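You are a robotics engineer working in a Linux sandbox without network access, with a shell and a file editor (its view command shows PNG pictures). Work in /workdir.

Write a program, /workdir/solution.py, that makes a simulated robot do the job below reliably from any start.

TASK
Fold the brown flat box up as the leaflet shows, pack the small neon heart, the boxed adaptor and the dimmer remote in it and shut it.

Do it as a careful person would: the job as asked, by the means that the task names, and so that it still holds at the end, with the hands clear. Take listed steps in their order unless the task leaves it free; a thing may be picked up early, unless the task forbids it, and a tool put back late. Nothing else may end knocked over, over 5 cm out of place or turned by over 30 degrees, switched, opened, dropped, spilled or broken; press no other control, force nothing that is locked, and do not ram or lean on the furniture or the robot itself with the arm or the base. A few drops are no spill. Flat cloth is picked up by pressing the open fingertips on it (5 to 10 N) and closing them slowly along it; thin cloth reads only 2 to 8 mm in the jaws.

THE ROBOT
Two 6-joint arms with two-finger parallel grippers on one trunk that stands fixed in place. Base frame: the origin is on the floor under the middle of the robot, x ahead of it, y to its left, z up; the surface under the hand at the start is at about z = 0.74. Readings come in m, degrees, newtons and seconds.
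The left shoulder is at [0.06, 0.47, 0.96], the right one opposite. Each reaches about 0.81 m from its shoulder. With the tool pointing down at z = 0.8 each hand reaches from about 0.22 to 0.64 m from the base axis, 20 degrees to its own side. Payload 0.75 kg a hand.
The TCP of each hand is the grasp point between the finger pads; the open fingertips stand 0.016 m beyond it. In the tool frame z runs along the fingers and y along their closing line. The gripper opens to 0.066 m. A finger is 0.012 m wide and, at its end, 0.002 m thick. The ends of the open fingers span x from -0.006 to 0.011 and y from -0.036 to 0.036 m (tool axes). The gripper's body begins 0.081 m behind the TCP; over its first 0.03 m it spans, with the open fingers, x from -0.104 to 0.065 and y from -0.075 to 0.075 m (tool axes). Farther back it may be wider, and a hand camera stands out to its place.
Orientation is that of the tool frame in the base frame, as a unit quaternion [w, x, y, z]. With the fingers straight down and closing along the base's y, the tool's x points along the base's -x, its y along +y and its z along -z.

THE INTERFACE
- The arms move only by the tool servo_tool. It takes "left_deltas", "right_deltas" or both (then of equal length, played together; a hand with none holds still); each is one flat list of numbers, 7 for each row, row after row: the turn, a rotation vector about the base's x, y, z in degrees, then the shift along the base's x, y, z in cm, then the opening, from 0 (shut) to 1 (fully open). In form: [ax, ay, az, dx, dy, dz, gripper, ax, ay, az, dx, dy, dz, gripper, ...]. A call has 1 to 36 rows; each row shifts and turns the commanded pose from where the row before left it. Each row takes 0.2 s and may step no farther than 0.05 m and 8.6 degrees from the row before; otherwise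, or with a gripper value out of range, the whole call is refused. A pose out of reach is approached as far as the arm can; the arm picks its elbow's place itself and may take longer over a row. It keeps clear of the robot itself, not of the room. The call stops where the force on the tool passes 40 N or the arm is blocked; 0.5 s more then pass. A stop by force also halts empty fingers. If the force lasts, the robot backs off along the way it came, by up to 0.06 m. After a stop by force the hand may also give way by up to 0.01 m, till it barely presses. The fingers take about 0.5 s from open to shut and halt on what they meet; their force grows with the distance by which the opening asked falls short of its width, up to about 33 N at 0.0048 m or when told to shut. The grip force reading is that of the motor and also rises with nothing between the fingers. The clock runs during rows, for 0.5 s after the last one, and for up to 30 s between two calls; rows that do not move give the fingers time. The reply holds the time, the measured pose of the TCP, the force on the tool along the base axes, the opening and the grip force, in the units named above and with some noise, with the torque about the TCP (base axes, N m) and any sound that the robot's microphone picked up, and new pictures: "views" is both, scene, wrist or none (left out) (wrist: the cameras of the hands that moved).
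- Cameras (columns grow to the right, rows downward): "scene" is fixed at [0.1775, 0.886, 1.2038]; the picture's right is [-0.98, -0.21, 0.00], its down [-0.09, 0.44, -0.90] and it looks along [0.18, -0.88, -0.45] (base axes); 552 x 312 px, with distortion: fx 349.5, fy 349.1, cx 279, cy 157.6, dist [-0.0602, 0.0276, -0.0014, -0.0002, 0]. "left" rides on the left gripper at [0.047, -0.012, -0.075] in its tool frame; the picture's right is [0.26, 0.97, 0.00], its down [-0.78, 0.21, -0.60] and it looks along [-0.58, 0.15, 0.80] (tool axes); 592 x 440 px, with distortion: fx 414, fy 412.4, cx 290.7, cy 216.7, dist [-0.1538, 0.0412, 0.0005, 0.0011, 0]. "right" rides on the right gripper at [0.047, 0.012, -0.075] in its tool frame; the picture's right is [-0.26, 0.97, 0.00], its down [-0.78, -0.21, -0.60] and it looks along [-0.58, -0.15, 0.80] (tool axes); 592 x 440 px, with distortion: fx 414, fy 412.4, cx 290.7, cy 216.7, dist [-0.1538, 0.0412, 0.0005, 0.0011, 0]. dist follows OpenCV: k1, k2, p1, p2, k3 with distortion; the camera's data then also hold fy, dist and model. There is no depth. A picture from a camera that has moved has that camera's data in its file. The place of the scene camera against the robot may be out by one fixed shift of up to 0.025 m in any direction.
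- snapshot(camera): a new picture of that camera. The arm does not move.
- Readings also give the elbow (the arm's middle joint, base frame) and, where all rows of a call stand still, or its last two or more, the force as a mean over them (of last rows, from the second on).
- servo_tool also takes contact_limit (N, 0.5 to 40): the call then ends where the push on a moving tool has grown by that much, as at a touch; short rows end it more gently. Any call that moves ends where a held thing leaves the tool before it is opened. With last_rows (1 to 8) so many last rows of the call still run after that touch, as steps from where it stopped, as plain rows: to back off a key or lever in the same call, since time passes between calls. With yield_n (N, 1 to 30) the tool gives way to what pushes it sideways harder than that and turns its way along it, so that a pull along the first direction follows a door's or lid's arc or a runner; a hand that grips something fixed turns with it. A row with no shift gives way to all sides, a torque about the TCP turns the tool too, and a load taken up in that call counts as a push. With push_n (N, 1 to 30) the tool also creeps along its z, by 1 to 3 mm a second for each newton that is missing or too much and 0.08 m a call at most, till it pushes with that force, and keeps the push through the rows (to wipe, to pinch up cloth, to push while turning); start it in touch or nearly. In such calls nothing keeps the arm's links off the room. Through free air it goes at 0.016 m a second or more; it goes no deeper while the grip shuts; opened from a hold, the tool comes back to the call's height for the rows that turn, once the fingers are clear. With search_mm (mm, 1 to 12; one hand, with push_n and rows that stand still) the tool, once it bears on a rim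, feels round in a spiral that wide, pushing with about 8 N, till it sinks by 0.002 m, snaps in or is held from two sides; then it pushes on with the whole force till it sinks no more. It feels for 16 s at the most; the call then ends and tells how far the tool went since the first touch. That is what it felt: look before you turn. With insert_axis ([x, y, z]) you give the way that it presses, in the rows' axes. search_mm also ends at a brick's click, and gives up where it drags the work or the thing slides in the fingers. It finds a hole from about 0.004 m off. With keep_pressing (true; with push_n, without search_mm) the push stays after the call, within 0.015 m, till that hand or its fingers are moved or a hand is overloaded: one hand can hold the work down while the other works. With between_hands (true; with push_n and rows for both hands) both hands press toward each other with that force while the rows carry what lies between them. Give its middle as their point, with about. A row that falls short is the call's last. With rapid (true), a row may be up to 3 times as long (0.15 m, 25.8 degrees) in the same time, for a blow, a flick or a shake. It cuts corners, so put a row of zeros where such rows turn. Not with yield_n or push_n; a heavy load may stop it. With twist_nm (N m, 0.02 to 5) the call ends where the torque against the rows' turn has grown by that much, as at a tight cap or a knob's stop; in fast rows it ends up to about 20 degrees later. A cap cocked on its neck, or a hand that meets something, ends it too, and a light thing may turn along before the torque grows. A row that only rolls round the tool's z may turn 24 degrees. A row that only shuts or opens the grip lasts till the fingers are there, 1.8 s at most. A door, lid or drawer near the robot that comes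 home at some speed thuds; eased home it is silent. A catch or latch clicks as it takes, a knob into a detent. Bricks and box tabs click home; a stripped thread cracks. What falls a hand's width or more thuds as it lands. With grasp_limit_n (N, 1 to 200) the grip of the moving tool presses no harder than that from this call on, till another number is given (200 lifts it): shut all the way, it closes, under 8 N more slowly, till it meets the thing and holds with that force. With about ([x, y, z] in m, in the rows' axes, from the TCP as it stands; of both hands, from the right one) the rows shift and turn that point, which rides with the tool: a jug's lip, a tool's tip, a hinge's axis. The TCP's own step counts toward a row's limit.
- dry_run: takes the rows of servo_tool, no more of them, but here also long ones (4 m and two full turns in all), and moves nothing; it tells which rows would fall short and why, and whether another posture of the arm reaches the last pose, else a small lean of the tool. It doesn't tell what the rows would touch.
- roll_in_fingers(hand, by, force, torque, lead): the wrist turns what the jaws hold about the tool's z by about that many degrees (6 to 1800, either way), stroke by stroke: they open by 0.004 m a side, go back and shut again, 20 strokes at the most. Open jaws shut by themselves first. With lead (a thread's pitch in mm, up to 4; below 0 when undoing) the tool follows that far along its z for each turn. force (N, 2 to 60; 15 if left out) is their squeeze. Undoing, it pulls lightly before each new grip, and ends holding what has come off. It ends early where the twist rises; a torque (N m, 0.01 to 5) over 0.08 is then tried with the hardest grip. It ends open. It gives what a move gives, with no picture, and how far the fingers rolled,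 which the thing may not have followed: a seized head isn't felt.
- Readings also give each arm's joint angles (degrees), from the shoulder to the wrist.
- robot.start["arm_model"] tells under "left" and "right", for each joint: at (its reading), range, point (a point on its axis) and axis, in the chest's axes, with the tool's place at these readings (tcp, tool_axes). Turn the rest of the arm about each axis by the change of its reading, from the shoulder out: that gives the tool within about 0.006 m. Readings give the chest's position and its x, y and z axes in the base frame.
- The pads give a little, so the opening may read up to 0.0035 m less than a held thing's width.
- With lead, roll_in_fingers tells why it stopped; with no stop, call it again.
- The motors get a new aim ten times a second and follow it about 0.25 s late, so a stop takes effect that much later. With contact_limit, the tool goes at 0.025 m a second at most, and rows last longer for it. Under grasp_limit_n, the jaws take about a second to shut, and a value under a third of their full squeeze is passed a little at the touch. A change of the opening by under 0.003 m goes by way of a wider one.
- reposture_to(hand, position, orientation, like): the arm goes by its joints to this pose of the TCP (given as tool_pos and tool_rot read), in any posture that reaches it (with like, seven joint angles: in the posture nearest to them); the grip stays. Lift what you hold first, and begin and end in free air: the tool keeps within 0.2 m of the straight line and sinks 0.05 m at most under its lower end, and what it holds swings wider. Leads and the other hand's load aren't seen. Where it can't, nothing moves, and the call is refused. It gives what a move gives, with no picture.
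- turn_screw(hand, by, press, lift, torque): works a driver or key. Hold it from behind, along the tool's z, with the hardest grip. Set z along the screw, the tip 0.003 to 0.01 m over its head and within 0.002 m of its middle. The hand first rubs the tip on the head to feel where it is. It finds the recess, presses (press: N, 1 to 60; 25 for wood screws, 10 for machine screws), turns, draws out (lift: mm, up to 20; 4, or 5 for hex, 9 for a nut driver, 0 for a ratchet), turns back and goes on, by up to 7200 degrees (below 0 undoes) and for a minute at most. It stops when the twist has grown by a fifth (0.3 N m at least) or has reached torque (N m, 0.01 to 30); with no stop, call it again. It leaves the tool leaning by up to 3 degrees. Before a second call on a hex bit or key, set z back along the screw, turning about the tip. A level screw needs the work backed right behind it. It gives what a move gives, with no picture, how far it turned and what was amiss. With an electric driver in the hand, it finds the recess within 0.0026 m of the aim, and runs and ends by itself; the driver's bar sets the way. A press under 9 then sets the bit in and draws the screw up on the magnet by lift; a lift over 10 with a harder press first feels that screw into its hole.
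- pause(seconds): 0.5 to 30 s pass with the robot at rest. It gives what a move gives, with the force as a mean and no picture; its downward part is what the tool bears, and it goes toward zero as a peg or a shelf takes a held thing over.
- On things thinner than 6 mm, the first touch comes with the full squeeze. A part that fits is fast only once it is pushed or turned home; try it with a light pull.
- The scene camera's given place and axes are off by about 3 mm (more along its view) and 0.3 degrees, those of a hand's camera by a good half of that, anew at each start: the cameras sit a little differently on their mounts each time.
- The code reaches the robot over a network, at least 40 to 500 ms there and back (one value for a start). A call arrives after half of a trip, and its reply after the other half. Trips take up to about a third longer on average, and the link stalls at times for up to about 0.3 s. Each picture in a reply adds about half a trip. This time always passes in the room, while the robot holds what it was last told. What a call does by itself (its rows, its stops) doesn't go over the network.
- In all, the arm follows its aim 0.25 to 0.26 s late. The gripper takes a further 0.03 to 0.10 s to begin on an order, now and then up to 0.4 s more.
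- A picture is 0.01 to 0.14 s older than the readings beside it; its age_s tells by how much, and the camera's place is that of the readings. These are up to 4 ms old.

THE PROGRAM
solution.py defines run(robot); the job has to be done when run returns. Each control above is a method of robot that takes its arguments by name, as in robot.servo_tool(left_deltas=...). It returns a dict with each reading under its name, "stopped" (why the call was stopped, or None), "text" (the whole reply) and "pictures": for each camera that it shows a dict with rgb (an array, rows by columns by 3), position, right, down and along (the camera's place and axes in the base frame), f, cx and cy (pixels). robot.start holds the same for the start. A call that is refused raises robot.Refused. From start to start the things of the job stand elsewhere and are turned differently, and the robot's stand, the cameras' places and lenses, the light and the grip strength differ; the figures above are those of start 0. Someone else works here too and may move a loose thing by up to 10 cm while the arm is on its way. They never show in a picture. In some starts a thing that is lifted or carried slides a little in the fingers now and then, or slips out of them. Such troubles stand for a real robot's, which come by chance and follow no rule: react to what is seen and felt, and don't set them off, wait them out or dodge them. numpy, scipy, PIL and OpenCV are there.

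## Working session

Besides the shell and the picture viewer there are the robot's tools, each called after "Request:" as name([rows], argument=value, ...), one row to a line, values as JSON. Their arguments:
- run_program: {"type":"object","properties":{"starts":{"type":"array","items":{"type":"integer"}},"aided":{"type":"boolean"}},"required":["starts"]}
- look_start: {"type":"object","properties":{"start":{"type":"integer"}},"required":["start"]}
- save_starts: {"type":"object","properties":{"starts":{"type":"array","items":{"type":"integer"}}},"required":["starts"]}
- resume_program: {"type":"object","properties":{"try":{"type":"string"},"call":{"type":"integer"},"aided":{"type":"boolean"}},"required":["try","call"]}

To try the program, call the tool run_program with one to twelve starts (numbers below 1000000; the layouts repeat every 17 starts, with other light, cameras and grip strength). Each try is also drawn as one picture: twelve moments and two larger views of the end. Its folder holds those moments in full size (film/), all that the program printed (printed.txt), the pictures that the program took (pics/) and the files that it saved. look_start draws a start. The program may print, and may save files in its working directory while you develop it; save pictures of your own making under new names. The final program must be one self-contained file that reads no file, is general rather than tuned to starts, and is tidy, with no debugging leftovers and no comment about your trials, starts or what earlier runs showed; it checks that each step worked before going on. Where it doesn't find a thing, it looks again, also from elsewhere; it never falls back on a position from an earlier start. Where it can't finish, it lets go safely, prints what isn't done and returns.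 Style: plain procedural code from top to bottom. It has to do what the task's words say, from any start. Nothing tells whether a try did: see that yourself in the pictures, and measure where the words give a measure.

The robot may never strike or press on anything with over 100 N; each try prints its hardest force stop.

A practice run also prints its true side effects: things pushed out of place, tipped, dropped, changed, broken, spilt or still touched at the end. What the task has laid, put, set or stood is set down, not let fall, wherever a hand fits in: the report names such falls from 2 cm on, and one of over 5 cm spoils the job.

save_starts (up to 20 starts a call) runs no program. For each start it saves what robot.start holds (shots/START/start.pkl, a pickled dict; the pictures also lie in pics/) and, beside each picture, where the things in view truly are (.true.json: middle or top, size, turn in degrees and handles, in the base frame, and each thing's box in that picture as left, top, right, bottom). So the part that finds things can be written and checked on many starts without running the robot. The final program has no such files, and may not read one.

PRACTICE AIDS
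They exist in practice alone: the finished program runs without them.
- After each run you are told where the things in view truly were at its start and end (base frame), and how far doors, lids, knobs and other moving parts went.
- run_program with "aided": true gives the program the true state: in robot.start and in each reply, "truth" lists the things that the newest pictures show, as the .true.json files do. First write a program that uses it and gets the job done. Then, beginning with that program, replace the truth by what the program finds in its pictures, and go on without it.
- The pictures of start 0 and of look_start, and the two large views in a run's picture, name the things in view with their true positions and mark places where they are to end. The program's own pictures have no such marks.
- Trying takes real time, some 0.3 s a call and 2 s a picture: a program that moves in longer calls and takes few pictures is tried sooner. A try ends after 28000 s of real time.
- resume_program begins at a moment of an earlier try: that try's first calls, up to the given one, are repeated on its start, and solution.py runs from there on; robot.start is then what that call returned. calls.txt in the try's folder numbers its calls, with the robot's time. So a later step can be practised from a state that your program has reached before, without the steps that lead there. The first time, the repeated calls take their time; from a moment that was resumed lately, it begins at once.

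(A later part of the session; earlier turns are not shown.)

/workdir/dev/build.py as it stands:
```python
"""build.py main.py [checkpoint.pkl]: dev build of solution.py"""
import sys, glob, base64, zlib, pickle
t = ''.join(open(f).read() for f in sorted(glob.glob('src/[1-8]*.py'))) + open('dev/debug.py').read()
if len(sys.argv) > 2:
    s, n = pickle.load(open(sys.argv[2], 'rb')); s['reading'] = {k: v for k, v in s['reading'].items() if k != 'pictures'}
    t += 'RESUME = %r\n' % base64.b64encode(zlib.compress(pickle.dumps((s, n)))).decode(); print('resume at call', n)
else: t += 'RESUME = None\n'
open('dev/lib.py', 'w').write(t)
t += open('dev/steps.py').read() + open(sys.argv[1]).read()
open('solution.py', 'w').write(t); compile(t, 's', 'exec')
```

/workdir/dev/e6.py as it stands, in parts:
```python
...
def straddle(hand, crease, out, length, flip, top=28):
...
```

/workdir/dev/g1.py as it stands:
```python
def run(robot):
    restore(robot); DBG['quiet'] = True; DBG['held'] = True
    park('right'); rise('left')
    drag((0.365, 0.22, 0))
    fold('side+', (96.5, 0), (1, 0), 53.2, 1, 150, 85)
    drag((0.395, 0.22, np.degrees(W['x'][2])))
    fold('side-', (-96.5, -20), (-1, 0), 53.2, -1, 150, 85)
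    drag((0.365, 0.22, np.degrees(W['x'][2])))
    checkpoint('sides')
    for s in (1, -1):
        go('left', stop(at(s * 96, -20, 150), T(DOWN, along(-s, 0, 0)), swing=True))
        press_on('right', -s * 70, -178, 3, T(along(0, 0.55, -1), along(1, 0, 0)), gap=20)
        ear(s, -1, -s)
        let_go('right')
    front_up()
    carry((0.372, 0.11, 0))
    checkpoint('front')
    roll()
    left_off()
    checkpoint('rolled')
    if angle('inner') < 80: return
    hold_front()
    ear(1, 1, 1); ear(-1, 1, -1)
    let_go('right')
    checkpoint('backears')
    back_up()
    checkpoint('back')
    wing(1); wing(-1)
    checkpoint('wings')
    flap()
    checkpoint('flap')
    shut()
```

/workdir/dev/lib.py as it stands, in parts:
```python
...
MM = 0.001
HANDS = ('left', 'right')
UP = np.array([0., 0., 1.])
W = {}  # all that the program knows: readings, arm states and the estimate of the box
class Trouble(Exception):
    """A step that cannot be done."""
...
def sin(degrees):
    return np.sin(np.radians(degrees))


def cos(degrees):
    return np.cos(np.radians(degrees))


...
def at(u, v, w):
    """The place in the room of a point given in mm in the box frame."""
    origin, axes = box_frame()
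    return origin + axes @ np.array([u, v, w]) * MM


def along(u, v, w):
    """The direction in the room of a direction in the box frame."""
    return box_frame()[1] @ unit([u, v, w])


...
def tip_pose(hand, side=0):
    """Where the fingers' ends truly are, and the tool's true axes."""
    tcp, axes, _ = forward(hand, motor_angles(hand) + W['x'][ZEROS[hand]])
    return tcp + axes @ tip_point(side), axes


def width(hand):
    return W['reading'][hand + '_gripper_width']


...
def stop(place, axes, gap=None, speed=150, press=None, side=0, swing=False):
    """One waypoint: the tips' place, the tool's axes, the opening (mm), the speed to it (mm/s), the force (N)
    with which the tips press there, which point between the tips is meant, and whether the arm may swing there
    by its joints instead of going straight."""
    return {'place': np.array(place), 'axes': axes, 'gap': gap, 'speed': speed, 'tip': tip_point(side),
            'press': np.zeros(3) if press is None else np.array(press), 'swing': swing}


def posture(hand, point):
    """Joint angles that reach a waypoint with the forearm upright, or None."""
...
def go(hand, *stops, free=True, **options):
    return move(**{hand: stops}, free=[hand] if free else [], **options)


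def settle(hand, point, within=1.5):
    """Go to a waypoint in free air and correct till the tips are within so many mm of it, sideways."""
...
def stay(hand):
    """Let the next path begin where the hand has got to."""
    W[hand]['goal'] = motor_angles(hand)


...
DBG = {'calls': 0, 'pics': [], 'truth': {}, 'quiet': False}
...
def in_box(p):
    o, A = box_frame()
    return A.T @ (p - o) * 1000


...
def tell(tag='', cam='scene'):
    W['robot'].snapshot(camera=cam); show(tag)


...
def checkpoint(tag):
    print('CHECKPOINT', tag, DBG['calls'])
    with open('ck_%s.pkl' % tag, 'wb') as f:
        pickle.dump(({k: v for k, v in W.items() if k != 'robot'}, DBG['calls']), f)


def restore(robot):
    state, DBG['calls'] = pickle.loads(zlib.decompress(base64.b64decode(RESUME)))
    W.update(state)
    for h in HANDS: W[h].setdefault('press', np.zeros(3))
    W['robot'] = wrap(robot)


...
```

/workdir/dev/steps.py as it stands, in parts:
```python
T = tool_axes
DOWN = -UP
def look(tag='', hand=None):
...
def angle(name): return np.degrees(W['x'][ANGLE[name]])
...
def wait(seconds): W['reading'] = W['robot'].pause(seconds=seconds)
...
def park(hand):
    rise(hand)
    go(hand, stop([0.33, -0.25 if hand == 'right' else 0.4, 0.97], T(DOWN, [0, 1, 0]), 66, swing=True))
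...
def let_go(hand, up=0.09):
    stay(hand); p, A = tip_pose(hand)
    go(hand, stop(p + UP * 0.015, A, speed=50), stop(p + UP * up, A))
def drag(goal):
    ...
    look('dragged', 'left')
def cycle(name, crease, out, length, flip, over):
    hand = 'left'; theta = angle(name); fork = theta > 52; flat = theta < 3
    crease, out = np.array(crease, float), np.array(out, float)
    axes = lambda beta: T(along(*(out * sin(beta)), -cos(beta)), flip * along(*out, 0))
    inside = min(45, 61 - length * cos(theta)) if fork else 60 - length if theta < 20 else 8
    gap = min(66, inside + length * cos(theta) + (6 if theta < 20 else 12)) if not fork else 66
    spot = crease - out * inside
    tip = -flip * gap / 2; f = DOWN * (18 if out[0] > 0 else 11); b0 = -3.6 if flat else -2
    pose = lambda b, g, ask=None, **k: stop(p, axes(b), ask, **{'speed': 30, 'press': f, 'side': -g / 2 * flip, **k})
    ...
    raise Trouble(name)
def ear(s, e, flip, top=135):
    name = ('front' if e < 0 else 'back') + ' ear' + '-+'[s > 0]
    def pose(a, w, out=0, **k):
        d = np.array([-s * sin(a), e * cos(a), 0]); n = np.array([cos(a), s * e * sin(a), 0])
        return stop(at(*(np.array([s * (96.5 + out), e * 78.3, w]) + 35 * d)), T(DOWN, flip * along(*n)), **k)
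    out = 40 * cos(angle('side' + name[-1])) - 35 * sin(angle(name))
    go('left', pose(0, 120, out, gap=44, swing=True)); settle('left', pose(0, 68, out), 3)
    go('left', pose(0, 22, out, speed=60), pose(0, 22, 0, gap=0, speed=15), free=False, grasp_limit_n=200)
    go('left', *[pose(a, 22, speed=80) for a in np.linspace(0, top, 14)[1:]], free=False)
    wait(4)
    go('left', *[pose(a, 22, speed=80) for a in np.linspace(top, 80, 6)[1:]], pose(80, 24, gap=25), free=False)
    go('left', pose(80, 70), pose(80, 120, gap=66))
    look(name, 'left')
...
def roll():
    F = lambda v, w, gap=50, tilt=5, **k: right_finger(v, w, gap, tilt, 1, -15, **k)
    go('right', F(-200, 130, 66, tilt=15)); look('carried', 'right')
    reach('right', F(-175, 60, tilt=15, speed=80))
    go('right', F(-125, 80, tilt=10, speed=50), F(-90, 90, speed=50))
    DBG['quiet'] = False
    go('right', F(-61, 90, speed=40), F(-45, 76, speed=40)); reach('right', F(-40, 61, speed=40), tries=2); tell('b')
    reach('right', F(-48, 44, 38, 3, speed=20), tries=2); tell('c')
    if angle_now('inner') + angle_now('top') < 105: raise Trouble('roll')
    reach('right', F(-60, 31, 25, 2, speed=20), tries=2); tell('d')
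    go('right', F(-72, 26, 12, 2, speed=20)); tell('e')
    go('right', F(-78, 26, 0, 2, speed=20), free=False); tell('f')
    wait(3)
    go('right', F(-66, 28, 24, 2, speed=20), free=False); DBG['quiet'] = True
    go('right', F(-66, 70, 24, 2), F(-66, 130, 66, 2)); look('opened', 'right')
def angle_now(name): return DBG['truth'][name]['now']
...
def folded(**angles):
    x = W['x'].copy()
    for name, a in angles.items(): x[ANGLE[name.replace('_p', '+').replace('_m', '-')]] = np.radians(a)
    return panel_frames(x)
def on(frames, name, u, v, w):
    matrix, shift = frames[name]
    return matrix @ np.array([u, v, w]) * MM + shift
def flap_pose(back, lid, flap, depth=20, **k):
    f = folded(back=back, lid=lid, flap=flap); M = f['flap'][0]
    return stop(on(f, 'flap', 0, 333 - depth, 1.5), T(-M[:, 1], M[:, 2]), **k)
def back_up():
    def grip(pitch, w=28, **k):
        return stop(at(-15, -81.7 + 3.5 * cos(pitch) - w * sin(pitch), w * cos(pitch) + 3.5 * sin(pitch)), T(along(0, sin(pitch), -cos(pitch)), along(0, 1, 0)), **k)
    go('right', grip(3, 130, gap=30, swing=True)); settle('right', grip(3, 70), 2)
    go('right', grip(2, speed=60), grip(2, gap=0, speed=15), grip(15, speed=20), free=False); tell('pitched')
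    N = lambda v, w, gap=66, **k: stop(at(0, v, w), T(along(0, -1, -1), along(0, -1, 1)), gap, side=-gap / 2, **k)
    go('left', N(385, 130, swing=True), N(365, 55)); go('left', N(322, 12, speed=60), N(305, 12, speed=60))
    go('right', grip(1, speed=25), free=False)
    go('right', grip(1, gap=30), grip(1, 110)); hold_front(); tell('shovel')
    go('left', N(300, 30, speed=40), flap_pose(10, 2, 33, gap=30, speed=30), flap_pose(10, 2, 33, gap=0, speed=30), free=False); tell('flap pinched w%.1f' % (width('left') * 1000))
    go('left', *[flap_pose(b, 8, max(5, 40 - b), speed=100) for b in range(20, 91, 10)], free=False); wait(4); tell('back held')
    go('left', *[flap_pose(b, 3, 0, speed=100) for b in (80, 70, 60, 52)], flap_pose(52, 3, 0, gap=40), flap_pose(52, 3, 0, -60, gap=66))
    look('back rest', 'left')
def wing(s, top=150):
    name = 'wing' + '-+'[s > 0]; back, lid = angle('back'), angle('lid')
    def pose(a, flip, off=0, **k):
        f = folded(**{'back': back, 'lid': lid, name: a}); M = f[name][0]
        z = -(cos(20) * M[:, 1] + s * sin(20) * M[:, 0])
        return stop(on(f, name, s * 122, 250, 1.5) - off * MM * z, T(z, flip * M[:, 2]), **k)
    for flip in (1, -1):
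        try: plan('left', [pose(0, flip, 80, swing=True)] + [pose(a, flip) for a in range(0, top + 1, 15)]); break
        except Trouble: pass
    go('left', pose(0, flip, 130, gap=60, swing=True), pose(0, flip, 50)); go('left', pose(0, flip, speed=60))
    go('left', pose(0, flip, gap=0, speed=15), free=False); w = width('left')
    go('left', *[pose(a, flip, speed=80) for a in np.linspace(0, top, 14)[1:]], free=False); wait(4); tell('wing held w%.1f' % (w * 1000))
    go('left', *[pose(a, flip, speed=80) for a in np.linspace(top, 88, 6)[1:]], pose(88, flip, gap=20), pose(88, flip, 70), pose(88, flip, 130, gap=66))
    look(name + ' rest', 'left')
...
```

```bash
cd /workdir; python3 - <<'E'
s=open('dev/steps.py').read()
s=s.replace("T(-M[:, 1], M[:, 2]), **k)","T(-M[:, 1], -M[:, 2]), **k)")
s=s.replace("T(along(0, -1, -1), along(0, -1, 1)), gap, side=-gap / 2, **k)","T(along(0, -1, -1), along(0, 1, -1)), gap, side=gap / 2, **k)")
open('dev/steps.py','w').write(s)
E
python3 dev/build.py dev/g1.py runs/006_start4/ck_cal.pkl; python3 dev/fake.py
```

```text
resume at call 18
|b8 w43 N5 z0 |b16 w31 N5 z0 |b22 w19 N5 z0 |b28 w7 N5 z0 |b34 w2 N5 z0 |b40 w2 N5 z0
|b12 w32 N5 z0 |b24 w20 N5 z0 |b36 w8 N5 z0
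fork g23 w23 N5 z0
|b8 w43 N5 z0 |b16 w31 N5 z0 |b22 w19 N5 z0 |b28 w7 N5 z0 |b34 w2 N5 z0 |b40 w2 N5 z0
|b12 w32 N5 z0 |b24 w20 N5 z0 |b36 w8 N5 z0
fork g23 w23 N5 z0
CHECKPOINT sides 104
CHECKPOINT front 141
CHECKPOINT rolled 154
CHECKPOINT backears 173
CHECKPOINT back 188
)
         ~~~~~~~~^^^
  File "solution.py", line 820, in run
    wing(1); wing(-1)
    ~~~~^^^
  File "solution.py", line 766, in wing
    go('left', pose(0, flip, 130, gap=60, swing=True), pose(0, flip, 50)); go('left', pose(0, flip, speed=60))
    ~~^^^^^^^^^^^^^^^^^^^^^^^^^^^^^^^^^^^^^^^^^^^^^^^^^^^^^^^^^^^^^^^^^^^
  File "solution.py", line 317, in go
    return move(**{hand: stops}, free=[hand] if free else [], **options)
  File "solution.py", line 292, in move
    paths = {hand: plan(hand, stops) for hand, stops in zip(HANDS, (left, right)) if len(stops)}
                   ~~~~^^^^^^^^^^^^^
  File "solution.py", line 264, in plan
    path = (swinging if point['swing'] else straight)(hand, q, point, least)
  File "solution.py", line 250, in swinging
    raise Trouble(f'the {hand} hand cannot reach {point["place"].round(3)}')
Trouble: the left hand cannot reach [0.538 0.372 0.969]

fake {'t': 354.2999999999999, 'calls': 161}
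```

```bash
cd /workdir; cat > tmp/t.py <<'E'
import sys; sys.argv=['x']
exec(open('/workdir/dev/lib.py').read()); exec(open('/workdir/dev/steps.py').read())
state,_=pickle.load(open('/workdir/runs/006_start4/ck_cal.pkl','rb')); W.update(state)
for h in HANDS: W[h].setdefault('press',np.zeros(3))
W['x'][:3]=0.372,0.11,0
for s in (1,-1):
 for lean in (20,0):
  for flip in (1,-1):
    name='wing'+'-+'[s>0]; out=[]
    for a,off in ((0,130),(0,80),(0,0),(50,0),(100,0),(150,0),(88,0),(88,100)):
        f = folded(**{'back': 52, 'lid': 0, name: a}); M = f[name][0]
        z = -(cos(lean) * M[:, 1] + s * sin(lean) * M[:, 0])
        q=posture('left',stop(on(f, name, s * 122, 250, 1.5) - off * MM * z, T(z, flip * M[:, 2])))
        out.append(None if q is None else np.degrees(q).round()[[3,4,5]])
    print(s,lean,flip,*out)
E
python3 tmp/t.py
```

```text
1 20 1 None [ 36. 101. 173.] [ 38.  88. 169.] [ 25.  78. 132.] [20. 56. 89.] [40. 33. 21.] [ 20.  62. 100.] [ 18.  78. 102.]
1 20 -1 [ 38. 113.  -1.] [ 36. 102.  -6.] [ 38.  89. -10.] [ 25.  79. -47.] [ 19.  56. -90.] [  40.   32. -158.] [ 20.  62. -78.] [ 18.  78. -77.]
1 0 1 [ 38.  81. 166.] [ 40.  73. 165.] [ 44.  62. 162.] [ 44.  61. 114.] [45. 60. 64.] [46. 58. 11.] [45. 60. 76.] [40. 75. 79.]
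1 0 -1 [ 38.  81. -13.] [ 40.  74. -15.] [ 44.  63. -17.] [ 44.  62. -64.] [  45.   59. -115.] [  46.   57. -169.] [  44.   60. -102.] [ 40.  75. -99.]
-1 20 1 [ 43.  78. 159.] [ 44.  54. 168.] [ 76.  23. 144.] [  18.   31. -101.] [ 22.  53. -65.] [ 34.  67. -37.] [ 20.  48. -72.] [ 17.  70. -71.]
-1 20 -1 [ 43.  77. -21.] [ 45.  54. -15.] [ 74.  25. -36.] [20. 32. 74.] [ 23.  52. 113.] [ 34.  66. 142.] [ 21.  48. 106.] [ 17.  70. 107.]
-1 0 1 [ 38.  81. 158.] [ 41.  69. 159.] [ 54.  48. 153.] [  52.   48. -149.] [ 51.  49. -98.] [ 51.  50. -53.] [  51.   49. -110.] [  40.   71. -105.]
-1 0 -1 [ 38.  80. -22.] [ 41.  68. -21.] [ 54.  48. -27.] [53. 48. 28.] [52. 49. 79.] [ 52.  50. 125.] [52. 49. 67.] [40. 72. 73.]
```

```bash
cd /workdir; python3 - <<'E'
s=open('dev/steps.py').read()
a=s.index("    for flip in (1, -1):\n        try: plan"); b=s.index("    go('left', pose(0, flip, 130, gap=60")
s=s[:a]+"    flip = -1\n"+s[b:]
open('dev/steps.py','w').write(s)
E
python3 dev/build.py dev/g1.py runs/006_start4/ck_cal.pkl; python3 dev/fake.py | tail -22
```

```text
resume at call 18
|b8 w43 N5 z0 |b16 w31 N5 z0 |b22 w19 N5 z0 |b28 w7 N5 z0 |b34 w2 N5 z0 |b40 w2 N5 z0
|b12 w32 N5 z0 |b24 w20 N5 z0 |b36 w8 N5 z0
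fork g23 w23 N5 z0
|b8 w43 N5 z0 |b16 w31 N5 z0 |b22 w19 N5 z0 |b28 w7 N5 z0 |b34 w2 N5 z0 |b40 w2 N5 z0
|b12 w32 N5 z0 |b24 w20 N5 z0 |b36 w8 N5 z0
fork g23 w23 N5 z0
CHECKPOINT sides 104
CHECKPOINT front 141
CHECKPOINT rolled 154
CHECKPOINT backears 173
CHECKPOINT back 188
CHECKPOINT wings 200
CHECKPOINT flap 207
fake {'t': 441.49999999999983, 'calls': 187}
```

Request:
resume_program(try="006_start4", call=18, aided=true)

```text
start 4: the program crashed; ended at 291 s after 178 calls; force stops 1, the hardest at 40 N; side effects: none; picture: runs/033_start4/film.png
truly, at the start (base frame, m): brown flat box middle [0.391, 0.135, 0.741], turned -10.0 degrees; small neon heart middle [0.578, -0.184, 0.749], turned 95.0 degrees; brown flat box inside top [0.391, 0.137, 0.743], turned -10.0 degrees; boxed adaptor middle [0.445, -0.15, 0.752], turned -106.0 degrees; dimmer remote middle [0.322, -0.143, 0.748], turned -102.0 degrees; slotted deck middle [0.475, -0.35, 0.773], turned -90.0 degrees; brown flat box left side middle [0.27, 0.156, 0.741], turned to 0.0 degrees (shut 90.0, open 0.0); pink light bar middle [0.34, -0.355, 0.749], turned -90.0 degrees; deck rest middle [0.475, -0.35, 0.75], turned -90.0 degrees; brown flat box left front ear middle [0.252, 0.05, 0.741], turned to -0.0 degrees (shut 90.0, open 0.0); brown flat box front wall middle [0.373, 0.028, 0.741], turned to -0.0 degrees (shut 90.0, open 0.0); green light bar middle [0.295, -0.355, 0.749], turned -90.0 degrees; brown flat box wall top middle [0.368, -0.001, 0.741], turned to -0.0 degrees (shut 90.0, open 0.0); brown flat box left back ear middle [0.288, 0.262, 0.741], turned to 0.0 degrees (shut 90.0, open 0.0); brown flat box back wall middle [0.409, 0.242, 0.741], turned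 to -0.0 degrees (shut 90.0, open 0.0); blue light bar middle [0.25, -0.355, 0.749], turned -90.0 degrees
truly, at the end (base frame, m): brown flat box middle [0.391, 0.215, 0.741], turned -2.0 degrees; small neon heart middle [0.578, -0.184, 0.749], turned 95.0 degrees; brown flat box inside top [0.391, 0.217, 0.743], turned -2.0 degrees; boxed adaptor middle [0.445, -0.15, 0.752], turned -106.0 degrees; dimmer remote middle [0.322, -0.143, 0.748], turned -102.0 degrees; brown flat box left side middle [0.27, 0.219, 0.752], turned to 23.0 degrees (shut 90.0, open 0.0); brown flat box left front ear middle [0.267, 0.111, 0.752], turned to 0.4 degrees (shut 90.0, open 0.0); brown flat box left back ear middle [0.274, 0.326, 0.752], turned to 0.5 degrees (shut 90.0, open 0.0); brown flat box front wall middle [0.388, 0.107, 0.742], turned to 0.1 degrees (shut 90.0, open 0.0); brown flat box wall top middle [0.387, 0.077, 0.742], turned to -0.1 degrees (shut 90.0, open 0.0); brown flat box inner wall middle [0.386, 0.047, 0.742], turned to -0.1 degrees (shut 90.0, open 0.0); brown flat box back wall middle [0.395, 0.323, 0.742], turned to 0.1 degrees (shut 90.0, open 0.0); brown flat box right side middle [0.49, 0.212, 0.768], turned to 85.2 degrees (shut 90.0, open 0.0); brown flat box right front ear middle [0.491, 0.104, 0.768], turned to -9.1 degrees (shut 90.0, open 0.0); pink light bar middle [0.34, -0.355, 0.749], turned -90.0 degrees; brown flat box left lid wing middle [0.286, 0.433, 0.742], turned to 0.3 degrees (shut 90.0, open 0.0)
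truly, parts that move: brown flat box left side turns from 90 (shut) to 0 (open) degrees: 0 at the start, 0 to 49.5 on the way, 23 at the end; brown flat box left front ear turns from 90 (shut) to 0 (open) degrees: -0 at the start, -0 to 0.4 on the way, 0.4 at the end; brown flat box front wall turns from 90 (shut) to 0 (open) degrees: -0 at the start, -0 to 0.6 on the way, 0.1 at the end; brown flat box wall top turns from 90 (shut) to 0 (open) degrees: -0 at the start, -0.2 to -0 on the way, -0.1 at the end; brown flat box left back ear turns from 90 (shut) to 0 (open) degrees: 0 at the start, 0 to 0.5 on the way, 0.5 at the end; brown flat box back wall turns from 90 (shut) to 0 (open) degrees: -0 at the start, -0 to 0.2 on the way, 0.1 at the end; brown flat box inner wall turns from 90 (shut) to 0 (open) degrees: -0 at the start, -0.1 to 0.2 on the way, -0.1 at the end; brown flat box right front ear turns from 90 (shut) to 0 (open) degrees: -0 at the start, -27.3 to -0 on the way, -9.1 at the end
65, 0.216, 0.741, -1.0, 0) side+=12
|b12 w59 N6 z20 |b24 w57 N7 z17 |b36 w48 N10 z15 |b46 w48 N9 z26 |b46 w48 N8 z23 |b46 w48 N9 z25 |b46 w48 N9 z25
T66 side+ rest (0.358, 0.218, 0.741, -1.0, 0) side+=28
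|b12 w49 N6 z18 |b24 w43 N4 z13 |b36 w30 N0 z10 |b46 w17 N0 z21 |b46 w4 N0 z21
T78 side+ rest (0.35, 0.223, 0.742, -1.0, 0) side+=68
T86 held (0.34, 0.228, 0.741, -2.0, 0) be+=-8 fre+=-8 side+=139
fork g23 w24 N3 z18
T89 side+ rest (0.334, 0.228, 0.741, -2.0, 0) side+=81
T97 held (0.33, 0.23, 0.741, -2.0, 0) be+=-27 fre+=-27 side+=146
#98 t156 l [70.3  7.  19.7] e[-12.4   5.7  16.2] F[1. 0. 1.] w43.2  stopped in row 2 (left hand): the force on the tool passed its limit at 40 N (the readings are from after the stop); the commanded pose is now the measured one
fork g23 w25 N5 z22
T100 side+ rest (0.317, 0.232, 0.741, -3.0, 0) be+=-9 fre+=-9 side+=86
T109 dragged (0.393, 0.217, 0.741, -1.0, 0) be+=-9 fre+=-9 side+=85
|b8 w42 N0 z18
T118 side- rest (0.396, 0.217, 0.741, -1.0, 0) fre+=-9 side+=85
|b8 w45 N0 z17
T127 side- rest (0.396, 0.216, 0.742, -1.0, 0) fre+=-9 side+=85
#134 t206 l [-117.5  -21.7    7.4] e[ 2.6 -1.3 -1.7] F[ 1. -1.  4.] w41.9  stopped in row 2 (left hand): the held thing left the tool; the commanded pose is now the measured one
|b8 w51 N8 z22 |b16 w42 N0 z4
T136 side- rest (0.398, 0.215, 0.742, 0.0, 0) fre+=-9 side+=85
|b8 w46 N0 z15
T144 side- rest (0.398, 0.215, 0.741, 0.0, 0) fre+=-9 side+=85
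|b8 w55 N8 z19 |b16 w43 N0 z16
T153 side- rest (0.398, 0.215, 0.741, -1.0, 0) fre+=-9 side+=85
|b8 w46 N1 z16
T161 side- rest (0.396, 0.214, 0.742, -1.0, 0) fre+=-9 side+=85
|b8 w44 N1 z10
T170 side- rest (0.395, 0.216, 0.741, -1.0, 0) fre+=-9 side+=85
|b8 w46 N0 z14
T179 side- rest (0.391, 0.215, 0.742, -2.0, 0) fre+=-9 side+=85
|b8 w53 N8 z20 |b16 w53 N7 z21 |b22 w52 N7 z21 |b28 w52 N6 z22 |b34 w50 N6 z23 |b40 w50 N6 z24 |b46 w50 N6 z26 |b46 w50 N6 z25 |b46 w50 N6 z25 |b46 w50 N6 z25
T196 side- rest (0.391, 0.215, 0.741, -2.0, 0) fre+=-9 side+=85 side-=23
Traceback (most recent call last):
  File "solution.py", line 797, in run
    fold('side-', (-96.5, -20), (-1, 0), 53.2, -1, 150, 85)
    ~~~~^^^^^^^^^^^^^^^^^^^^^^^^^^^^^^^^^^^^^^^^^^^^^^^^^^^
  File "solution.py", line 679, in fold
    raise Trouble(name)
<run_path>.Trouble: side-
```

```bash
cd /workdir
cat > dev/build.py <<'E'
"""build.py main.py [checkpoint.pkl | pic_NNN.pkl]: dev build of solution.py"""
import sys, glob, base64, zlib, pickle
t = ''.join(open(f).read() for f in sorted(glob.glob('src/[1-8]*.py'))) + open('dev/debug.py').read()
if len(sys.argv) > 2:
    c = pickle.load(open(sys.argv[2], 'rb'))
    s, n = (c['W'], int(sys.argv[2][-7:-4])) if isinstance(c, dict) else c
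    s['reading'] = {k: v for k, v in s['reading'].items() if k != 'pictures'}
    t += 'RESUME = %r\n' % base64.b64encode(zlib.compress(pickle.dumps((s, n)))).decode(); print('resume at call', n)
else: t += 'RESUME = None\n'
open('dev/lib.py', 'w').write(t)
t += open('dev/steps.py').read() + open(sys.argv[1]).read()
open('solution.py', 'w').write(t); compile(t, 's', 'exec')
E
ls runs/033_start4/*.pkl; sed -n 1,12p runs/033_start4/printed.txt; sed -n 95,104p runs/033_start4/calls.txt | cut -c1-200
cat > dev/h1.py <<'E'
def heights(tag):
    r = W['reading']; g = width('left') / MM / 2
    a, b = in_box(tip_pose('left', -g * DBG['flip'])[0]), in_box(tip_pose('left', g * DBG['flip'])[0])
    print(tag, 'in', a.round(1)[[0, 2]], 'out', b.round(1)[[0, 2]], 'F', np.round(r['left_force']), 'w%.1f N%.0f' % (2 * g, r['left_finger_force']), r['stopped'] or '')
def run(robot):
    restore(robot); DBG['quiet'] = True
    look('', 'left')
    hand = 'left'; out = np.array([-1., 0]); flip = DBG['flip'] = -1
    axes = lambda beta: T(along(*(out * sin(beta)), -cos(beta)), flip * along(*out, 0))
    edge = np.array([-149.7, -20])
    go(hand, stop(at(*(edge + 5 * out), 80), axes(-7), 66, side=33 * flip, swing=True), grasp_limit_n=200)
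    settle(hand, stop(at(*(edge + 5 * out), 18), axes(-7), side=33 * flip)); heights('hover')
    go(hand, stop(at(*(edge + 5 * out), 8), axes(-7), speed=60, side=33 * flip), stop(at(*(edge + 5 * out), -1), axes(-7), speed=20, side=33 * flip), free=False); heights('land')
    stay(hand); p = tip_pose(hand, 33 * flip)[0]
    for f in (3, 8, 12):
        go(hand, stop(p, axes(-7), side=33 * flip, press=DOWN * f), free=False); heights('f%d' % f)
    m = tip_pose(hand)[0]
    for b in (-5, -3, -1, 1, 3, 0, -3, -5, -7):
        go(hand, stop(m + DOWN * MM * 33 * (sin(4.4) - abs(sin(b + 2.6))), axes(b), press=DOWN * 12), free=False); heights('b%d' % b)
    let_go(hand); look('', 'left')
E
python3 dev/build.py dev/h1.py runs/033_start4/pic_109.pkl
```

```text
runs/033_start4/pic_037.pkl
runs/033_start4/pic_051.pkl
runs/033_start4/pic_066.pkl
runs/033_start4/pic_078.pkl
runs/033_start4/pic_089.pkl
runs/033_start4/pic_100.pkl
runs/033_start4/pic_109.pkl
runs/033_start4/pic_118.pkl
runs/033_start4/pic_127.pkl
runs/033_start4/pic_136.pkl
runs/033_start4/pic_144.pkl
runs/033_start4/pic_153.pkl
runs/033_start4/pic_161.pkl
runs/033_start4/pic_170.pkl
runs/033_start4/pic_179.pkl
runs/033_start4/pic_196.pkl
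T37 dragged (0.375, 0.213, 0.741, -1.0, 0) 
|b8 w64 N7 z13 |b16 w63 N8 z14 |b22 w62 N6 z12 |b28 w51 N0 z12
T51 side+ rest (0.365, 0.216, 0.741, -1.0, 0) side+=12
|b12 w59 N6 z20 |b24 w57 N7 z17 |b36 w48 N10 z15 |b46 w48 N9 z26 |b46 w48 N8 z23 |b46 w48 N9 z25 |b46 w48 N9 z25
T66 side+ rest (0.358, 0.218, 0.741, -1.0, 0) side+=28
|b12 w49 N6 z18 |b24 w43 N4 z13 |b36 w30 N0 z10 |b46 w17 N0 z21 |b46 w4 N0 z21
T78 side+ rest (0.35, 0.223, 0.742, -1.0, 0) side+=68
T86 held (0.34, 0.228, 0.741, -2.0, 0) be+=-8 fre+=-8 side+=139
fork g23 w24 N3 z18
T89 side+ rest (0.334, 0.228, 0.741, -2.0, 0) side+=81
T97 held (0.33, 0.23, 0.741, -2.0, 0) be+=-27 fre+=-27 side+=146
#98 t156 l [70.3  7.  19.7] e[-12.4   5.7  16.2] F[1. 0. 1.] w43.2  stopped in row 2 (left hand): the force on the tool passed its limit at 40 N (the readings are from after the stop); the commanded pose is now the measured one
95 148.9 s servo_tool
96 154.6 s pause
97 154.7 s snapshot
98 155.8 s servo_tool
99 157.7 s servo_tool
100 157.8 s snapshot
101 159.3 s servo_tool
102 160.8 s servo_tool
103 161.7 s servo_tool
104 162.5 s servo_tool
resume at call 109
```

Request:
resume_program(try="033_start4", call=109, aided=true)

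```text
start 4: the program ran to its end; ended at 186 s after 18 calls; force stops 1, the hardest at 40 N; side effects: none; picture: runs/034_start4/film.png
truly, at the start (base frame, m): brown flat box middle [0.391, 0.135, 0.741], turned -10.0 degrees; small neon heart middle [0.578, -0.184, 0.749], turned 95.0 degrees; brown flat box inside top [0.391, 0.137, 0.743], turned -10.0 degrees; boxed adaptor middle [0.445, -0.15, 0.752], turned -106.0 degrees; dimmer remote middle [0.322, -0.143, 0.748], turned -102.0 degrees; slotted deck middle [0.475, -0.35, 0.773], turned -90.0 degrees; brown flat box left side middle [0.27, 0.156, 0.741], turned to 0.0 degrees (shut 90.0, open 0.0); pink light bar middle [0.34, -0.355, 0.749], turned -90.0 degrees; deck rest middle [0.475, -0.35, 0.75], turned -90.0 degrees; brown flat box left front ear middle [0.252, 0.05, 0.741], turned to -0.0 degrees (shut 90.0, open 0.0); brown flat box front wall middle [0.373, 0.028, 0.741], turned to -0.0 degrees (shut 90.0, open 0.0); green light bar middle [0.295, -0.355, 0.749], turned -90.0 degrees; brown flat box wall top middle [0.368, -0.001, 0.741], turned to -0.0 degrees (shut 90.0, open 0.0); brown flat box left back ear middle [0.288, 0.262, 0.741], turned to 0.0 degrees (shut 90.0, open 0.0); brown flat box back wall middle [0.409, 0.242, 0.741], turned to -0.0 degrees (shut 90.0, open 0.0); blue light bar middle [0.25, -0.355, 0.749], turned -90.0 degrees
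truly, at the end (base frame, m): brown flat box middle [0.393, 0.217, 0.741], turned -1.0 degrees; small neon heart middle [0.578, -0.184, 0.749], turned 95.0 degrees; brown flat box inside top [0.393, 0.219, 0.743], turned -1.0 degrees; boxed adaptor middle [0.445, -0.15, 0.752], turned -106.0 degrees; dimmer remote middle [0.322, -0.143, 0.748], turned -102.0 degrees; brown flat box left side middle [0.27, 0.219, 0.742], turned to 0.5 degrees (shut 90.0, open 0.0); brown flat box left front ear middle [0.268, 0.111, 0.742], turned to 0.4 degrees (shut 90.0, open 0.0); brown flat box left back ear middle [0.272, 0.326, 0.742], turned to 0.4 degrees (shut 90.0, open 0.0); brown flat box front wall middle [0.391, 0.109, 0.742], turned to 0.6 degrees (shut 90.0, open 0.0); brown flat box wall top middle [0.391, 0.079, 0.742], turned to -0.1 degrees (shut 90.0, open 0.0); brown flat box back wall middle [0.395, 0.325, 0.742], turned to 0.0 degrees (shut 90.0, open 0.0); brown flat box inner wall middle [0.39, 0.049, 0.742], turned to -0.1 degrees (shut 90.0, open 0.0); brown flat box right side middle [0.492, 0.216, 0.768], turned to 85.4 degrees (shut 90.0, open 0.0); brown flat box right front ear middle [0.495, 0.108, 0.768], turned to -9.0 degrees (shut 90.0, open 0.0); brown flat box left lid wing middle [0.284, 0.433, 0.742], turned to 0.2 degrees (shut 90.0, open 0.0); pink light bar middle [0.34, -0.355, 0.749], turned -90.0 degrees
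truly, parts that move: brown flat box left side turns from 90 (shut) to 0 (open) degrees: 0 at the start, 0 to 0.5 on the way, 0.5 at the end; brown flat box left front ear turns from 90 (shut) to 0 (open) degrees: -0 at the start, -0 to 0.4 on the way, 0.4 at the end; brown flat box front wall turns from 90 (shut) to 0 (open) degrees: -0 at the start, -0 to 0.6 on the way, 0.6 at the end; brown flat box wall top turns from 90 (shut) to 0 (open) degrees: -0 at the start, -0.2 to -0 on the way, -0.1 at the end; brown flat box left back ear turns from 90 (shut) to 0 (open) degrees: 0 at the start, 0 to 0.4 on the way, 0.4 at the end; brown flat box back wall turns from 90 (shut) to 0 (open) degrees: -0 at the start, -0 to 0.2 on the way, 0 at the end; brown flat box inner wall turns from 90 (shut) to 0 (open) degrees: -0 at the start, -0.1 to 0.2 on the way, -0.1 at the end; brown flat box right front ear turns from 90 (shut) to 0 (open) degrees: -0 at the start, -27.3 to -0 on the way, -9 at the end
T110  (0.393, 0.217, 0.741, -1.0, 0) be+=-9 fre+=-9 side+=85
hover in [-89.3  21.2] out [-154.8   13.2] F [ 0. -1.  2.] w66.0 N0 
land in [-89.6   7.5] out [-155.2   -0.3] F [-1.  1. 12.] w66.0 N0 
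f3 in [-89.7   7.8] out [-155.2   -0.4] F [-0. -2.  6.] w66.0 N0 
f8 in [-89.9   7.8] out [-155.    -0.3] F [ 1. -2.  9.] w65.7 N0 
f12 in [-90.1   7.9] out [-155.    -0.1] F [ 3. -3.  9.] w65.3 N0 
b-5 in [-90.    5.3] out [-155.    -0.4] F [ 0.  2. 23.] w65.3 N0 
b-3 in [-89.5   3.1] out [-155.1   -0.2] F [-1.  1. 21.] w65.7 N0 
b-1 in [-89.8   2.6] out [-155.5    1.5] F [-2.  3. 22.] w65.7 N0 
b1 in [-89.8   2.7] out [-155.5    3.8] F [-2.  3. 21.] w65.7 N0 
b3 in [-89.8   2.8] out [-155.4    6. ] F [-3.  2. 19.] w65.7 N0 
b0 in [-90.    2.8] out [-156.     2.9] F [ 3. -3.  7.] w66.0 N0 
b-3 in [-89.8   3.1] out [-155.5   -0.2] F [ 3. -4.  9.] w65.7 N0 
b-5 in [-90.2   4.8] out [-155.7   -0.6] F [ 3. -4.  8.] w65.7 N0 
b-7 in [-90.6   7.4] out [-155.5   -0.4] F [ 3. -3.  8.] w65.3 N0 
T127  (0.393, 0.217, 0.741, -1.0, 0) fre+=-9 side+=85
```

```bash
cd /workdir
python3 - <<'E'
s=open('dev/steps.py').read()
a=s.index("def cycle("); b=s.index("def ear(")
new='''def straddle(s):
    hand = 'left'; name = 'side' + '-+'[s > 0]; theta = angle(name); flat = theta < 4; v = 0 if s > 0 else -20
    axes = lambda beta: T(along(s * sin(beta), 0, -cos(beta)), along(1, 0, 0))
    f = DOWN * (18 if s > 0 else 12); log = []
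    pose = lambda b, g, ask=None, **k: stop(p, axes(b), ask, **{'speed': 30, 'press': f, 'side': -g / 2 * s, **k})
    if flat:
        gap = 62; outer = lambda u, w, b=-4.5, **k: stop(at(s * u, v, w), axes(b), gap, side=s * gap / 2, **k)
        go(hand, outer(155, 80, swing=True), grasp_limit_n=200); settle(hand, outer(155, 18))
        go(hand, outer(155, 8, speed=60), outer(155, -0.5, speed=20), free=False)
        stay(hand); push = 0
        for _ in range(4):
            u, _, w = in_box(tip_pose(hand, s * gap / 2)[0]); log += ['u%.1f w%.1f' % (u, w)]
            if s * u < 148: break
            push += s * u - 146
            go(hand, outer(155 - push, w, speed=20, press=DOWN * 3), free=False)
        stay(hand); p = tip_pose(hand, s * gap / 2)[0]
        go(hand, stop(p, axes(-2.4), side=s * gap / 2, press=f, speed=10), free=False)
        go(hand, *[stop(p, axes(-2.4), gap - 12, side=s * gap / 2, press=f)] * 3, free=False, grasp_limit_n=9)
        g = width(hand) / MM; log += ['w%.1f' % g, in_box(tip_pose(hand, -s * g / 2)[0]).round(1), in_box(tip_pose(hand, s * g / 2)[0]).round(1)]
        stay(hand); p = tip_pose(hand, -s * g / 2)[0]
    else:
        gap = min(66, 8 + 53.2 * cos(theta) + 10); inner = lambda w, **k: stop(at(s * 88.5, v, w), axes(-2), gap, side=-s * gap / 2, **k)
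        go(hand, inner(80, swing=True), grasp_limit_n=200); settle(hand, inner(max(20, 8 + 53.2 * sin(theta))))
        go(hand, inner(12, speed=60), inner(1.5, speed=20), free=False)
        stay(hand); p = tip_pose(hand, -s * gap / 2)[0]
        go(hand, pose(-2, gap), free=False)
        go(hand, pose(-2, gap), pose(-2, gap - 6, gap - 20), free=False, grasp_limit_n=5)
    still = 0
    for b in ([10, 22, 34] if flat else [12, 24, 36]) + [46] * 12:
        g = width(hand) / MM
        go(hand, pose(b, g, max(0, g - 12)), free=False, grasp_limit_n=16 if b == 46 and theta > 20 else 10)
        r = W['reading']; log += ['|b%d w%.0f N%.0f z%.0f' % (b, width(hand) * 1000, r[hand + '_finger_force'], r[hand + '_force'][2])]
        if r[hand + '_finger_force'] < 1 and theta < 20: break
        still = still + 1 if b >= 46 and abs(g - width(hand) / MM) < 1.5 else 0
        if still > 3: break
    g = width(hand) / MM
    stay(hand); p = tip_pose(hand, -g / 2 * s)[0]
    back = max(0, b - 30) if g > 20 else 0; wide = min(66, g + 25)
    go(hand, pose(b, g, press=DOWN * 4), pose(b, g + 5, min(66, g + 5), press=DOWN * 4), pose(back, wide, wide, speed=60, press=DOWN * 2), stop(p + UP * 0.09, axes(0), 66, side=-wide / 2 * s), grasp_limit_n=200)
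    print(*log); look(name + ' rest', 'left')
def overbend(s, top=143):
    name = 'side' + '-+'[s > 0]; theta = angle(name)
    def pose(a, r=35, off=0, **k):
        tilt = max(a - 90, -12)
        return stop(at(s * (96.5 + r * cos(a)), 0, 1.5 + r * sin(a) + off), T(along(s * sin(tilt), 0, -cos(tilt)), along(1, 0, 0)), **k)
    go('left', pose(theta, off=70, gap=50, swing=True)); settle('left', pose(theta, off=35), 2)
    go('left', pose(theta, speed=60), pose(max(theta, 78), gap=0, speed=25), free=False)
    go('left', *[pose(a, speed=60) for a in np.linspace(max(theta, 78), top, 8)[1:]], free=False); wait(7); tell('held')
    go('left', *[pose(a, speed=60) for a in np.linspace(top, 85, 6)[1:]], pose(85, gap=30), pose(85, off=70, gap=66))
    look(name + ' rest', 'left')
def fold(s):
    name = 'side' + '-+'[s > 0]
    for k in range(9):
        if angle(name) > 81: return
        if angle(name) > 55: overbend(s)
        else: straddle(s)
    raise Trouble(name)
'''
s=s[:a]+new+s[b:]
open('dev/steps.py','w').write(s)
g=open('dev/g1.py').read()
a=g.index("    park('right'); rise"); b=g.index("    drag((0.365, 0.22, np.deg")
open('dev/g3.py','w').write(g[:a]+"    look('', 'left')\n    fold(-1)\n"+g[b:])
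E
python3 dev/build.py dev/g3.py runs/033_start4/pic_109.pkl; python3 dev/fake.py | tail
```

```text
resume at call 109
u-155.0 w-0.5 u-146.0 w-0.5 w50.0 [-90.  -20.    1.8] [-140.   -20.    -0.2] |b10 w38 N5 z0 |b22 w26 N5 z0 |b34 w14 N5 z0 |b46 w2 N5 z0 |b46 w2 N5 z0 |b46 w2 N5 z0 |b46 w2 N5 z0 |b46 w2 N5 z0
|b12 w30 N5 z0 |b24 w18 N5 z0 |b36 w6 N5 z0 |b46 w2 N5 z0 |b46 w2 N5 z0 |b46 w2 N5 z0 |b46 w2 N5 z0 |b46 w2 N5 z0
CHECKPOINT sides 150
CHECKPOINT front 187
CHECKPOINT rolled 200
CHECKPOINT backears 219
CHECKPOINT back 234
CHECKPOINT wings 246
CHECKPOINT flap 253
fake {'t': 357.6999999999999, 'calls': 143}
```

Request:
resume_program(try="033_start4", call=109, aided=true)

```text
start 4: the program crashed; ended at 384 s after 125 calls; force stops 0; side effects: order box front is still touched; order box roll is still touched; order box inner is still touched; order box left side is still touched; picture: runs/035_start4/film.png
truly, at the start (base frame, m): brown flat box middle [0.391, 0.135, 0.741], turned -10.0 degrees; small neon heart middle [0.578, -0.184, 0.749], turned 95.0 degrees; brown flat box inside top [0.391, 0.137, 0.743], turned -10.0 degrees; boxed adaptor middle [0.445, -0.15, 0.752], turned -106.0 degrees; dimmer remote middle [0.322, -0.143, 0.748], turned -102.0 degrees; slotted deck middle [0.475, -0.35, 0.773], turned -90.0 degrees; brown flat box left side middle [0.27, 0.156, 0.741], turned to 0.0 degrees (shut 90.0, open 0.0); pink light bar middle [0.34, -0.355, 0.749], turned -90.0 degrees; deck rest middle [0.475, -0.35, 0.75], turned -90.0 degrees; brown flat box left front ear middle [0.252, 0.05, 0.741], turned to -0.0 degrees (shut 90.0, open 0.0); brown flat box front wall middle [0.373, 0.028, 0.741], turned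 to -0.0 degrees (shut 90.0, open 0.0); green light bar middle [0.295, -0.355, 0.749], turned -90.0 degrees; brown flat box wall top middle [0.368, -0.001, 0.741], turned to -0.0 degrees (shut 90.0, open 0.0); brown flat box left back ear middle [0.288, 0.262, 0.741], turned to 0.0 degrees (shut 90.0, open 0.0); brown flat box back wall middle [0.409, 0.242, 0.741], turned to -0.0 degrees (shut 90.0, open 0.0); blue light bar middle [0.25, -0.355, 0.749], turned -90.0 degrees
truly, at the end (base frame, m): brown flat box middle [0.376, 0.112, 0.741], turned 0.0 degrees; small neon heart middle [0.578, -0.184, 0.749], turned 95.0 degrees; brown flat box inside top [0.376, 0.114, 0.743], turned 0.0 degrees; boxed adaptor middle [0.445, -0.15, 0.752], turned -106.0 degrees; brown flat box inner wall middle [0.376, 0.061, 0.797], turned to 62.0 degrees (shut 90.0, open 0.0); brown flat box wall top middle [0.376, 0.033, 0.797], turned to 34.3 degrees (shut 90.0, open 0.0); brown flat box left side middle [0.279, 0.112, 0.768], turned to 90.2 degrees (shut 90.0, open 0.0); brown flat box front wall middle [0.376, 0.031, 0.768], turned to 90.5 degrees (shut 90.0, open 0.0); brown flat box left front ear middle [0.309, 0.033, 0.768], turned to 90.1 degrees (shut 90.0, open 0.0); brown flat box left back ear middle [0.279, 0.219, 0.768], turned to -0.8 degrees (shut 90.0, open 0.0); brown flat box right front ear middle [0.448, 0.036, 0.772], turned to 94.1 degrees (shut 90.0, open 0.0); brown flat box back wall middle [0.375, 0.22, 0.741], turned to 0.0 degrees (shut 90.0, open 0.0); brown flat box right side middle [0.477, 0.112, 0.768], turned to 81.0 degrees (shut 90.0, open 0.0); brown flat box left lid wing middle [0.262, 0.326, 0.742], turned to 0.2 degrees (shut 90.0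, open 0.0); brown flat box lid middle [0.375, 0.323, 0.742], turned to -0.0 degrees (shut 90.0, open 0.0); brown flat box right back ear middle [0.481, 0.22, 0.767], turned to -9.1 degrees (shut 90.0, open 0.0)
truly, parts that move: brown flat box left side turns from 90 (shut) to 0 (open) degrees: 0 at the start, 0 to 142 on the way, 90.2 at the end; brown flat box left front ear turns from 90 (shut) to 0 (open) degrees: -0 at the start, -12.3 to 135.2 on the way, 90.1 at the end; brown flat box front wall turns from 90 (shut) to 0 (open) degrees: -0 at the start, -1.7 to 91.2 on the way, 90.5 at the end; brown flat box wall top turns from 90 (shut) to 0 (open) degrees: -0 at the start, -0.2 to 37.5 on the way, 34.3 at the end; brown flat box left back ear turns from 90 (shut) to 0 (open) degrees: 0 at the start, -12.5 to 0.4 on the way, -0.8 at the end; brown flat box back wall turns from 90 (shut) to 0 (open) degrees: -0 at the start, -1.4 to 0.2 on the way, 0 at the end; brown flat box right side turns from 90 (shut) to 0 (open) degrees: 85.4 at the start, 77.3 to 90.2 on the way, 81 at the end; brown flat box right back ear turns from 90 (shut) to 0 (open) degrees: -9 at the start, -9.1 to -9 on the way, -9.1 at the end
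9 fre+=-9 side+=85
u-155.9 w-0.3 u-155.4 w-0.3 u-154.5 w-0.4 u-151.5 w-0.2 w55.8 [-84.8 -24.2   2.4] [-140.6  -24.3   -0.3] |b10 w55 N10 z26 |b22 w54 N8 z25 |b34 w50 N8 z26 |b46 w50 N9 z27 |b46 w50 N9 z25 |b46 w50 N9 z26 |b46 w50 N9 z28
T129 side- rest (0.399, 0.218, 0.741, 0.0, 0) fre+=-9 side+=85 side-=20
|b12 w51 N9 z24 |b24 w48 N8 z25 |b36 w46 N8 z27 |b46 w45 N8 z28 |b46 w45 N8 z28 |b46 w45 N8 z28 |b46 w45 N8 z29
T143 side- rest (0.403, 0.218, 0.741, 1.0, 0) fre+=-9 side+=85 side-=38
|b12 w34 N1 z20 |b24 w23 N3 z19 |b36 w11 N0 z18 |b46 w2 N17 z22 |b46 w2 N17 z27 |b46 w2 N16 z27 |b46 w2 N16 z27 |b46 w2 N16 z27
T158 side- rest (0.397, 0.217, 0.741, 1.0, 0) be+=-9 fre+=-9 side+=85 side-=75
T164 held (0.395, 0.218, 0.741, 1.0, 0) be+=-9 be-=-12 fre+=-9 fre-=-12 side+=85 side-=142
T166 side- rest (0.396, 0.218, 0.742, 1.0, 0) be+=-9 fre+=-9 side+=85 side-=84
T174 dragged (0.366, 0.221, 0.741, 1.0, 0) be+=-9 fre+=-9 side+=85 side-=84
CHECKPOINT sides 174
T188 front ear+ (0.362, 0.223, 0.742, 2.0, 0) be+=-9 fre+=76 side+=86 side-=84
T205 front ear- (0.36, 0.221, 0.742, 2.0, 0) be+=-9 fre+=76 fre-=78 side+=86 side-=84
T218 front held (0.359, 0.226, 0.741, 3.0, 0) front=84 fre+=88 fre-=89 side+=79 side-=90
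T220 front rest (0.358, 0.225, 0.741, 3.0, 0) be+=-9 front=46 fre+=76 fre-=87 side+=79 side-=90
CHECKPOINT front 221
T223 carried (0.375, 0.111, 0.741, -1.0, 0) front=45 fre+=76 fre-=87 side+=79 side-=90
#228 t378 r [ -9.4 -77.3  73.7] e[ 5.6 -7.4 -0.1] F[ -5. -14.   4.] w48.8 
#229 t379 r [ -7.4 -64.9  64.2] e[ 7.6 -0.   5.4] F[-2. -9.  4.] w49.2 
#230 t380 r [-12.  -63.8  59.9] e[3.  1.1 1.1] F[5. 1. 6.] w50.2 
T231 b (0.378, 0.115, 0.741, 2.0, 0) front=90 fre+=96 fre-=90 inner=52 side+=80 side-=90 top=34
#232 t382 r [-17.  -61.1  54.2] e[-2.   5.9 11.2] F[-1. -7. 13.] w39.6 
#233 t384 r [-17.2 -61.2  54.2] e[-2.2  5.8 11.2] F[-2. -7. 22.] w39.3 
T234 c (0.376, 0.112, 0.741, 0.0, 0) front=90 fre+=94 fre-=90 inner=62 side+=81 side-=90 top=34
Traceback (most recent call last):
  File "solution.py", line 812, in run
    roll()
    ~~~~^^
  File "solution.py", line 728, in roll
    if angle_now('inner') + angle_now('top') < 105: raise Trouble('roll')
                                                    ^^^^^^^^^^^^^^^^^^^^^
<run_path>.Trouble: roll
```

```bash
cd /workdir
python3 - <<'E'
s=open('dev/steps.py').read()
a=s.index("    go('right', F(-61, 90, speed=40)"); b=s.index("    wait(3)\n    go('right', F(-66, 28")
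s=s[:a]+'''    go('right', F(-61, 90, speed=40), F(-45, 76, speed=40), F(-42, 61, speed=40), free=False); tell('b')
    go('right', F(-45, 48, 50, 3, speed=20), F(-50, 36, 42, 3, speed=20)); tell('c')
    if angle_now('inner') + angle_now('top') < 105: raise Trouble('roll')
    go('right', F(-60, 28, 27, 2, speed=20)); tell('d')
    go('right', F(-70, 25, 15, 2, speed=20), free=False); tell('e')
    go('right', F(-78, 25, 0, 2, speed=20), free=False); tell('f')
'''+s[b:]
s=s.replace("go('right', F(-125, 80, tilt=10, speed=50), F(-90, 90, speed=50))","go('right', F(-125, 80, tilt=10, speed=50), F(-90, 90, speed=50), free=False)")
open('dev/steps.py','w').write(s)
g=open('dev/g1.py').read()
a=g.index("    park('right'); rise"); b=g.index("    roll()")
open('dev/g3.py','w').write(g[:a]+g[b:])
E
python3 dev/build.py dev/g3.py runs/035_start4/ck_front.pkl; python3 dev/fake.py | tail
```

```text
resume at call 221
CHECKPOINT rolled 233
CHECKPOINT backears 252
CHECKPOINT back 267
CHECKPOINT wings 279
CHECKPOINT flap 286
fake {'t': 200.2, 'calls': 68}
```

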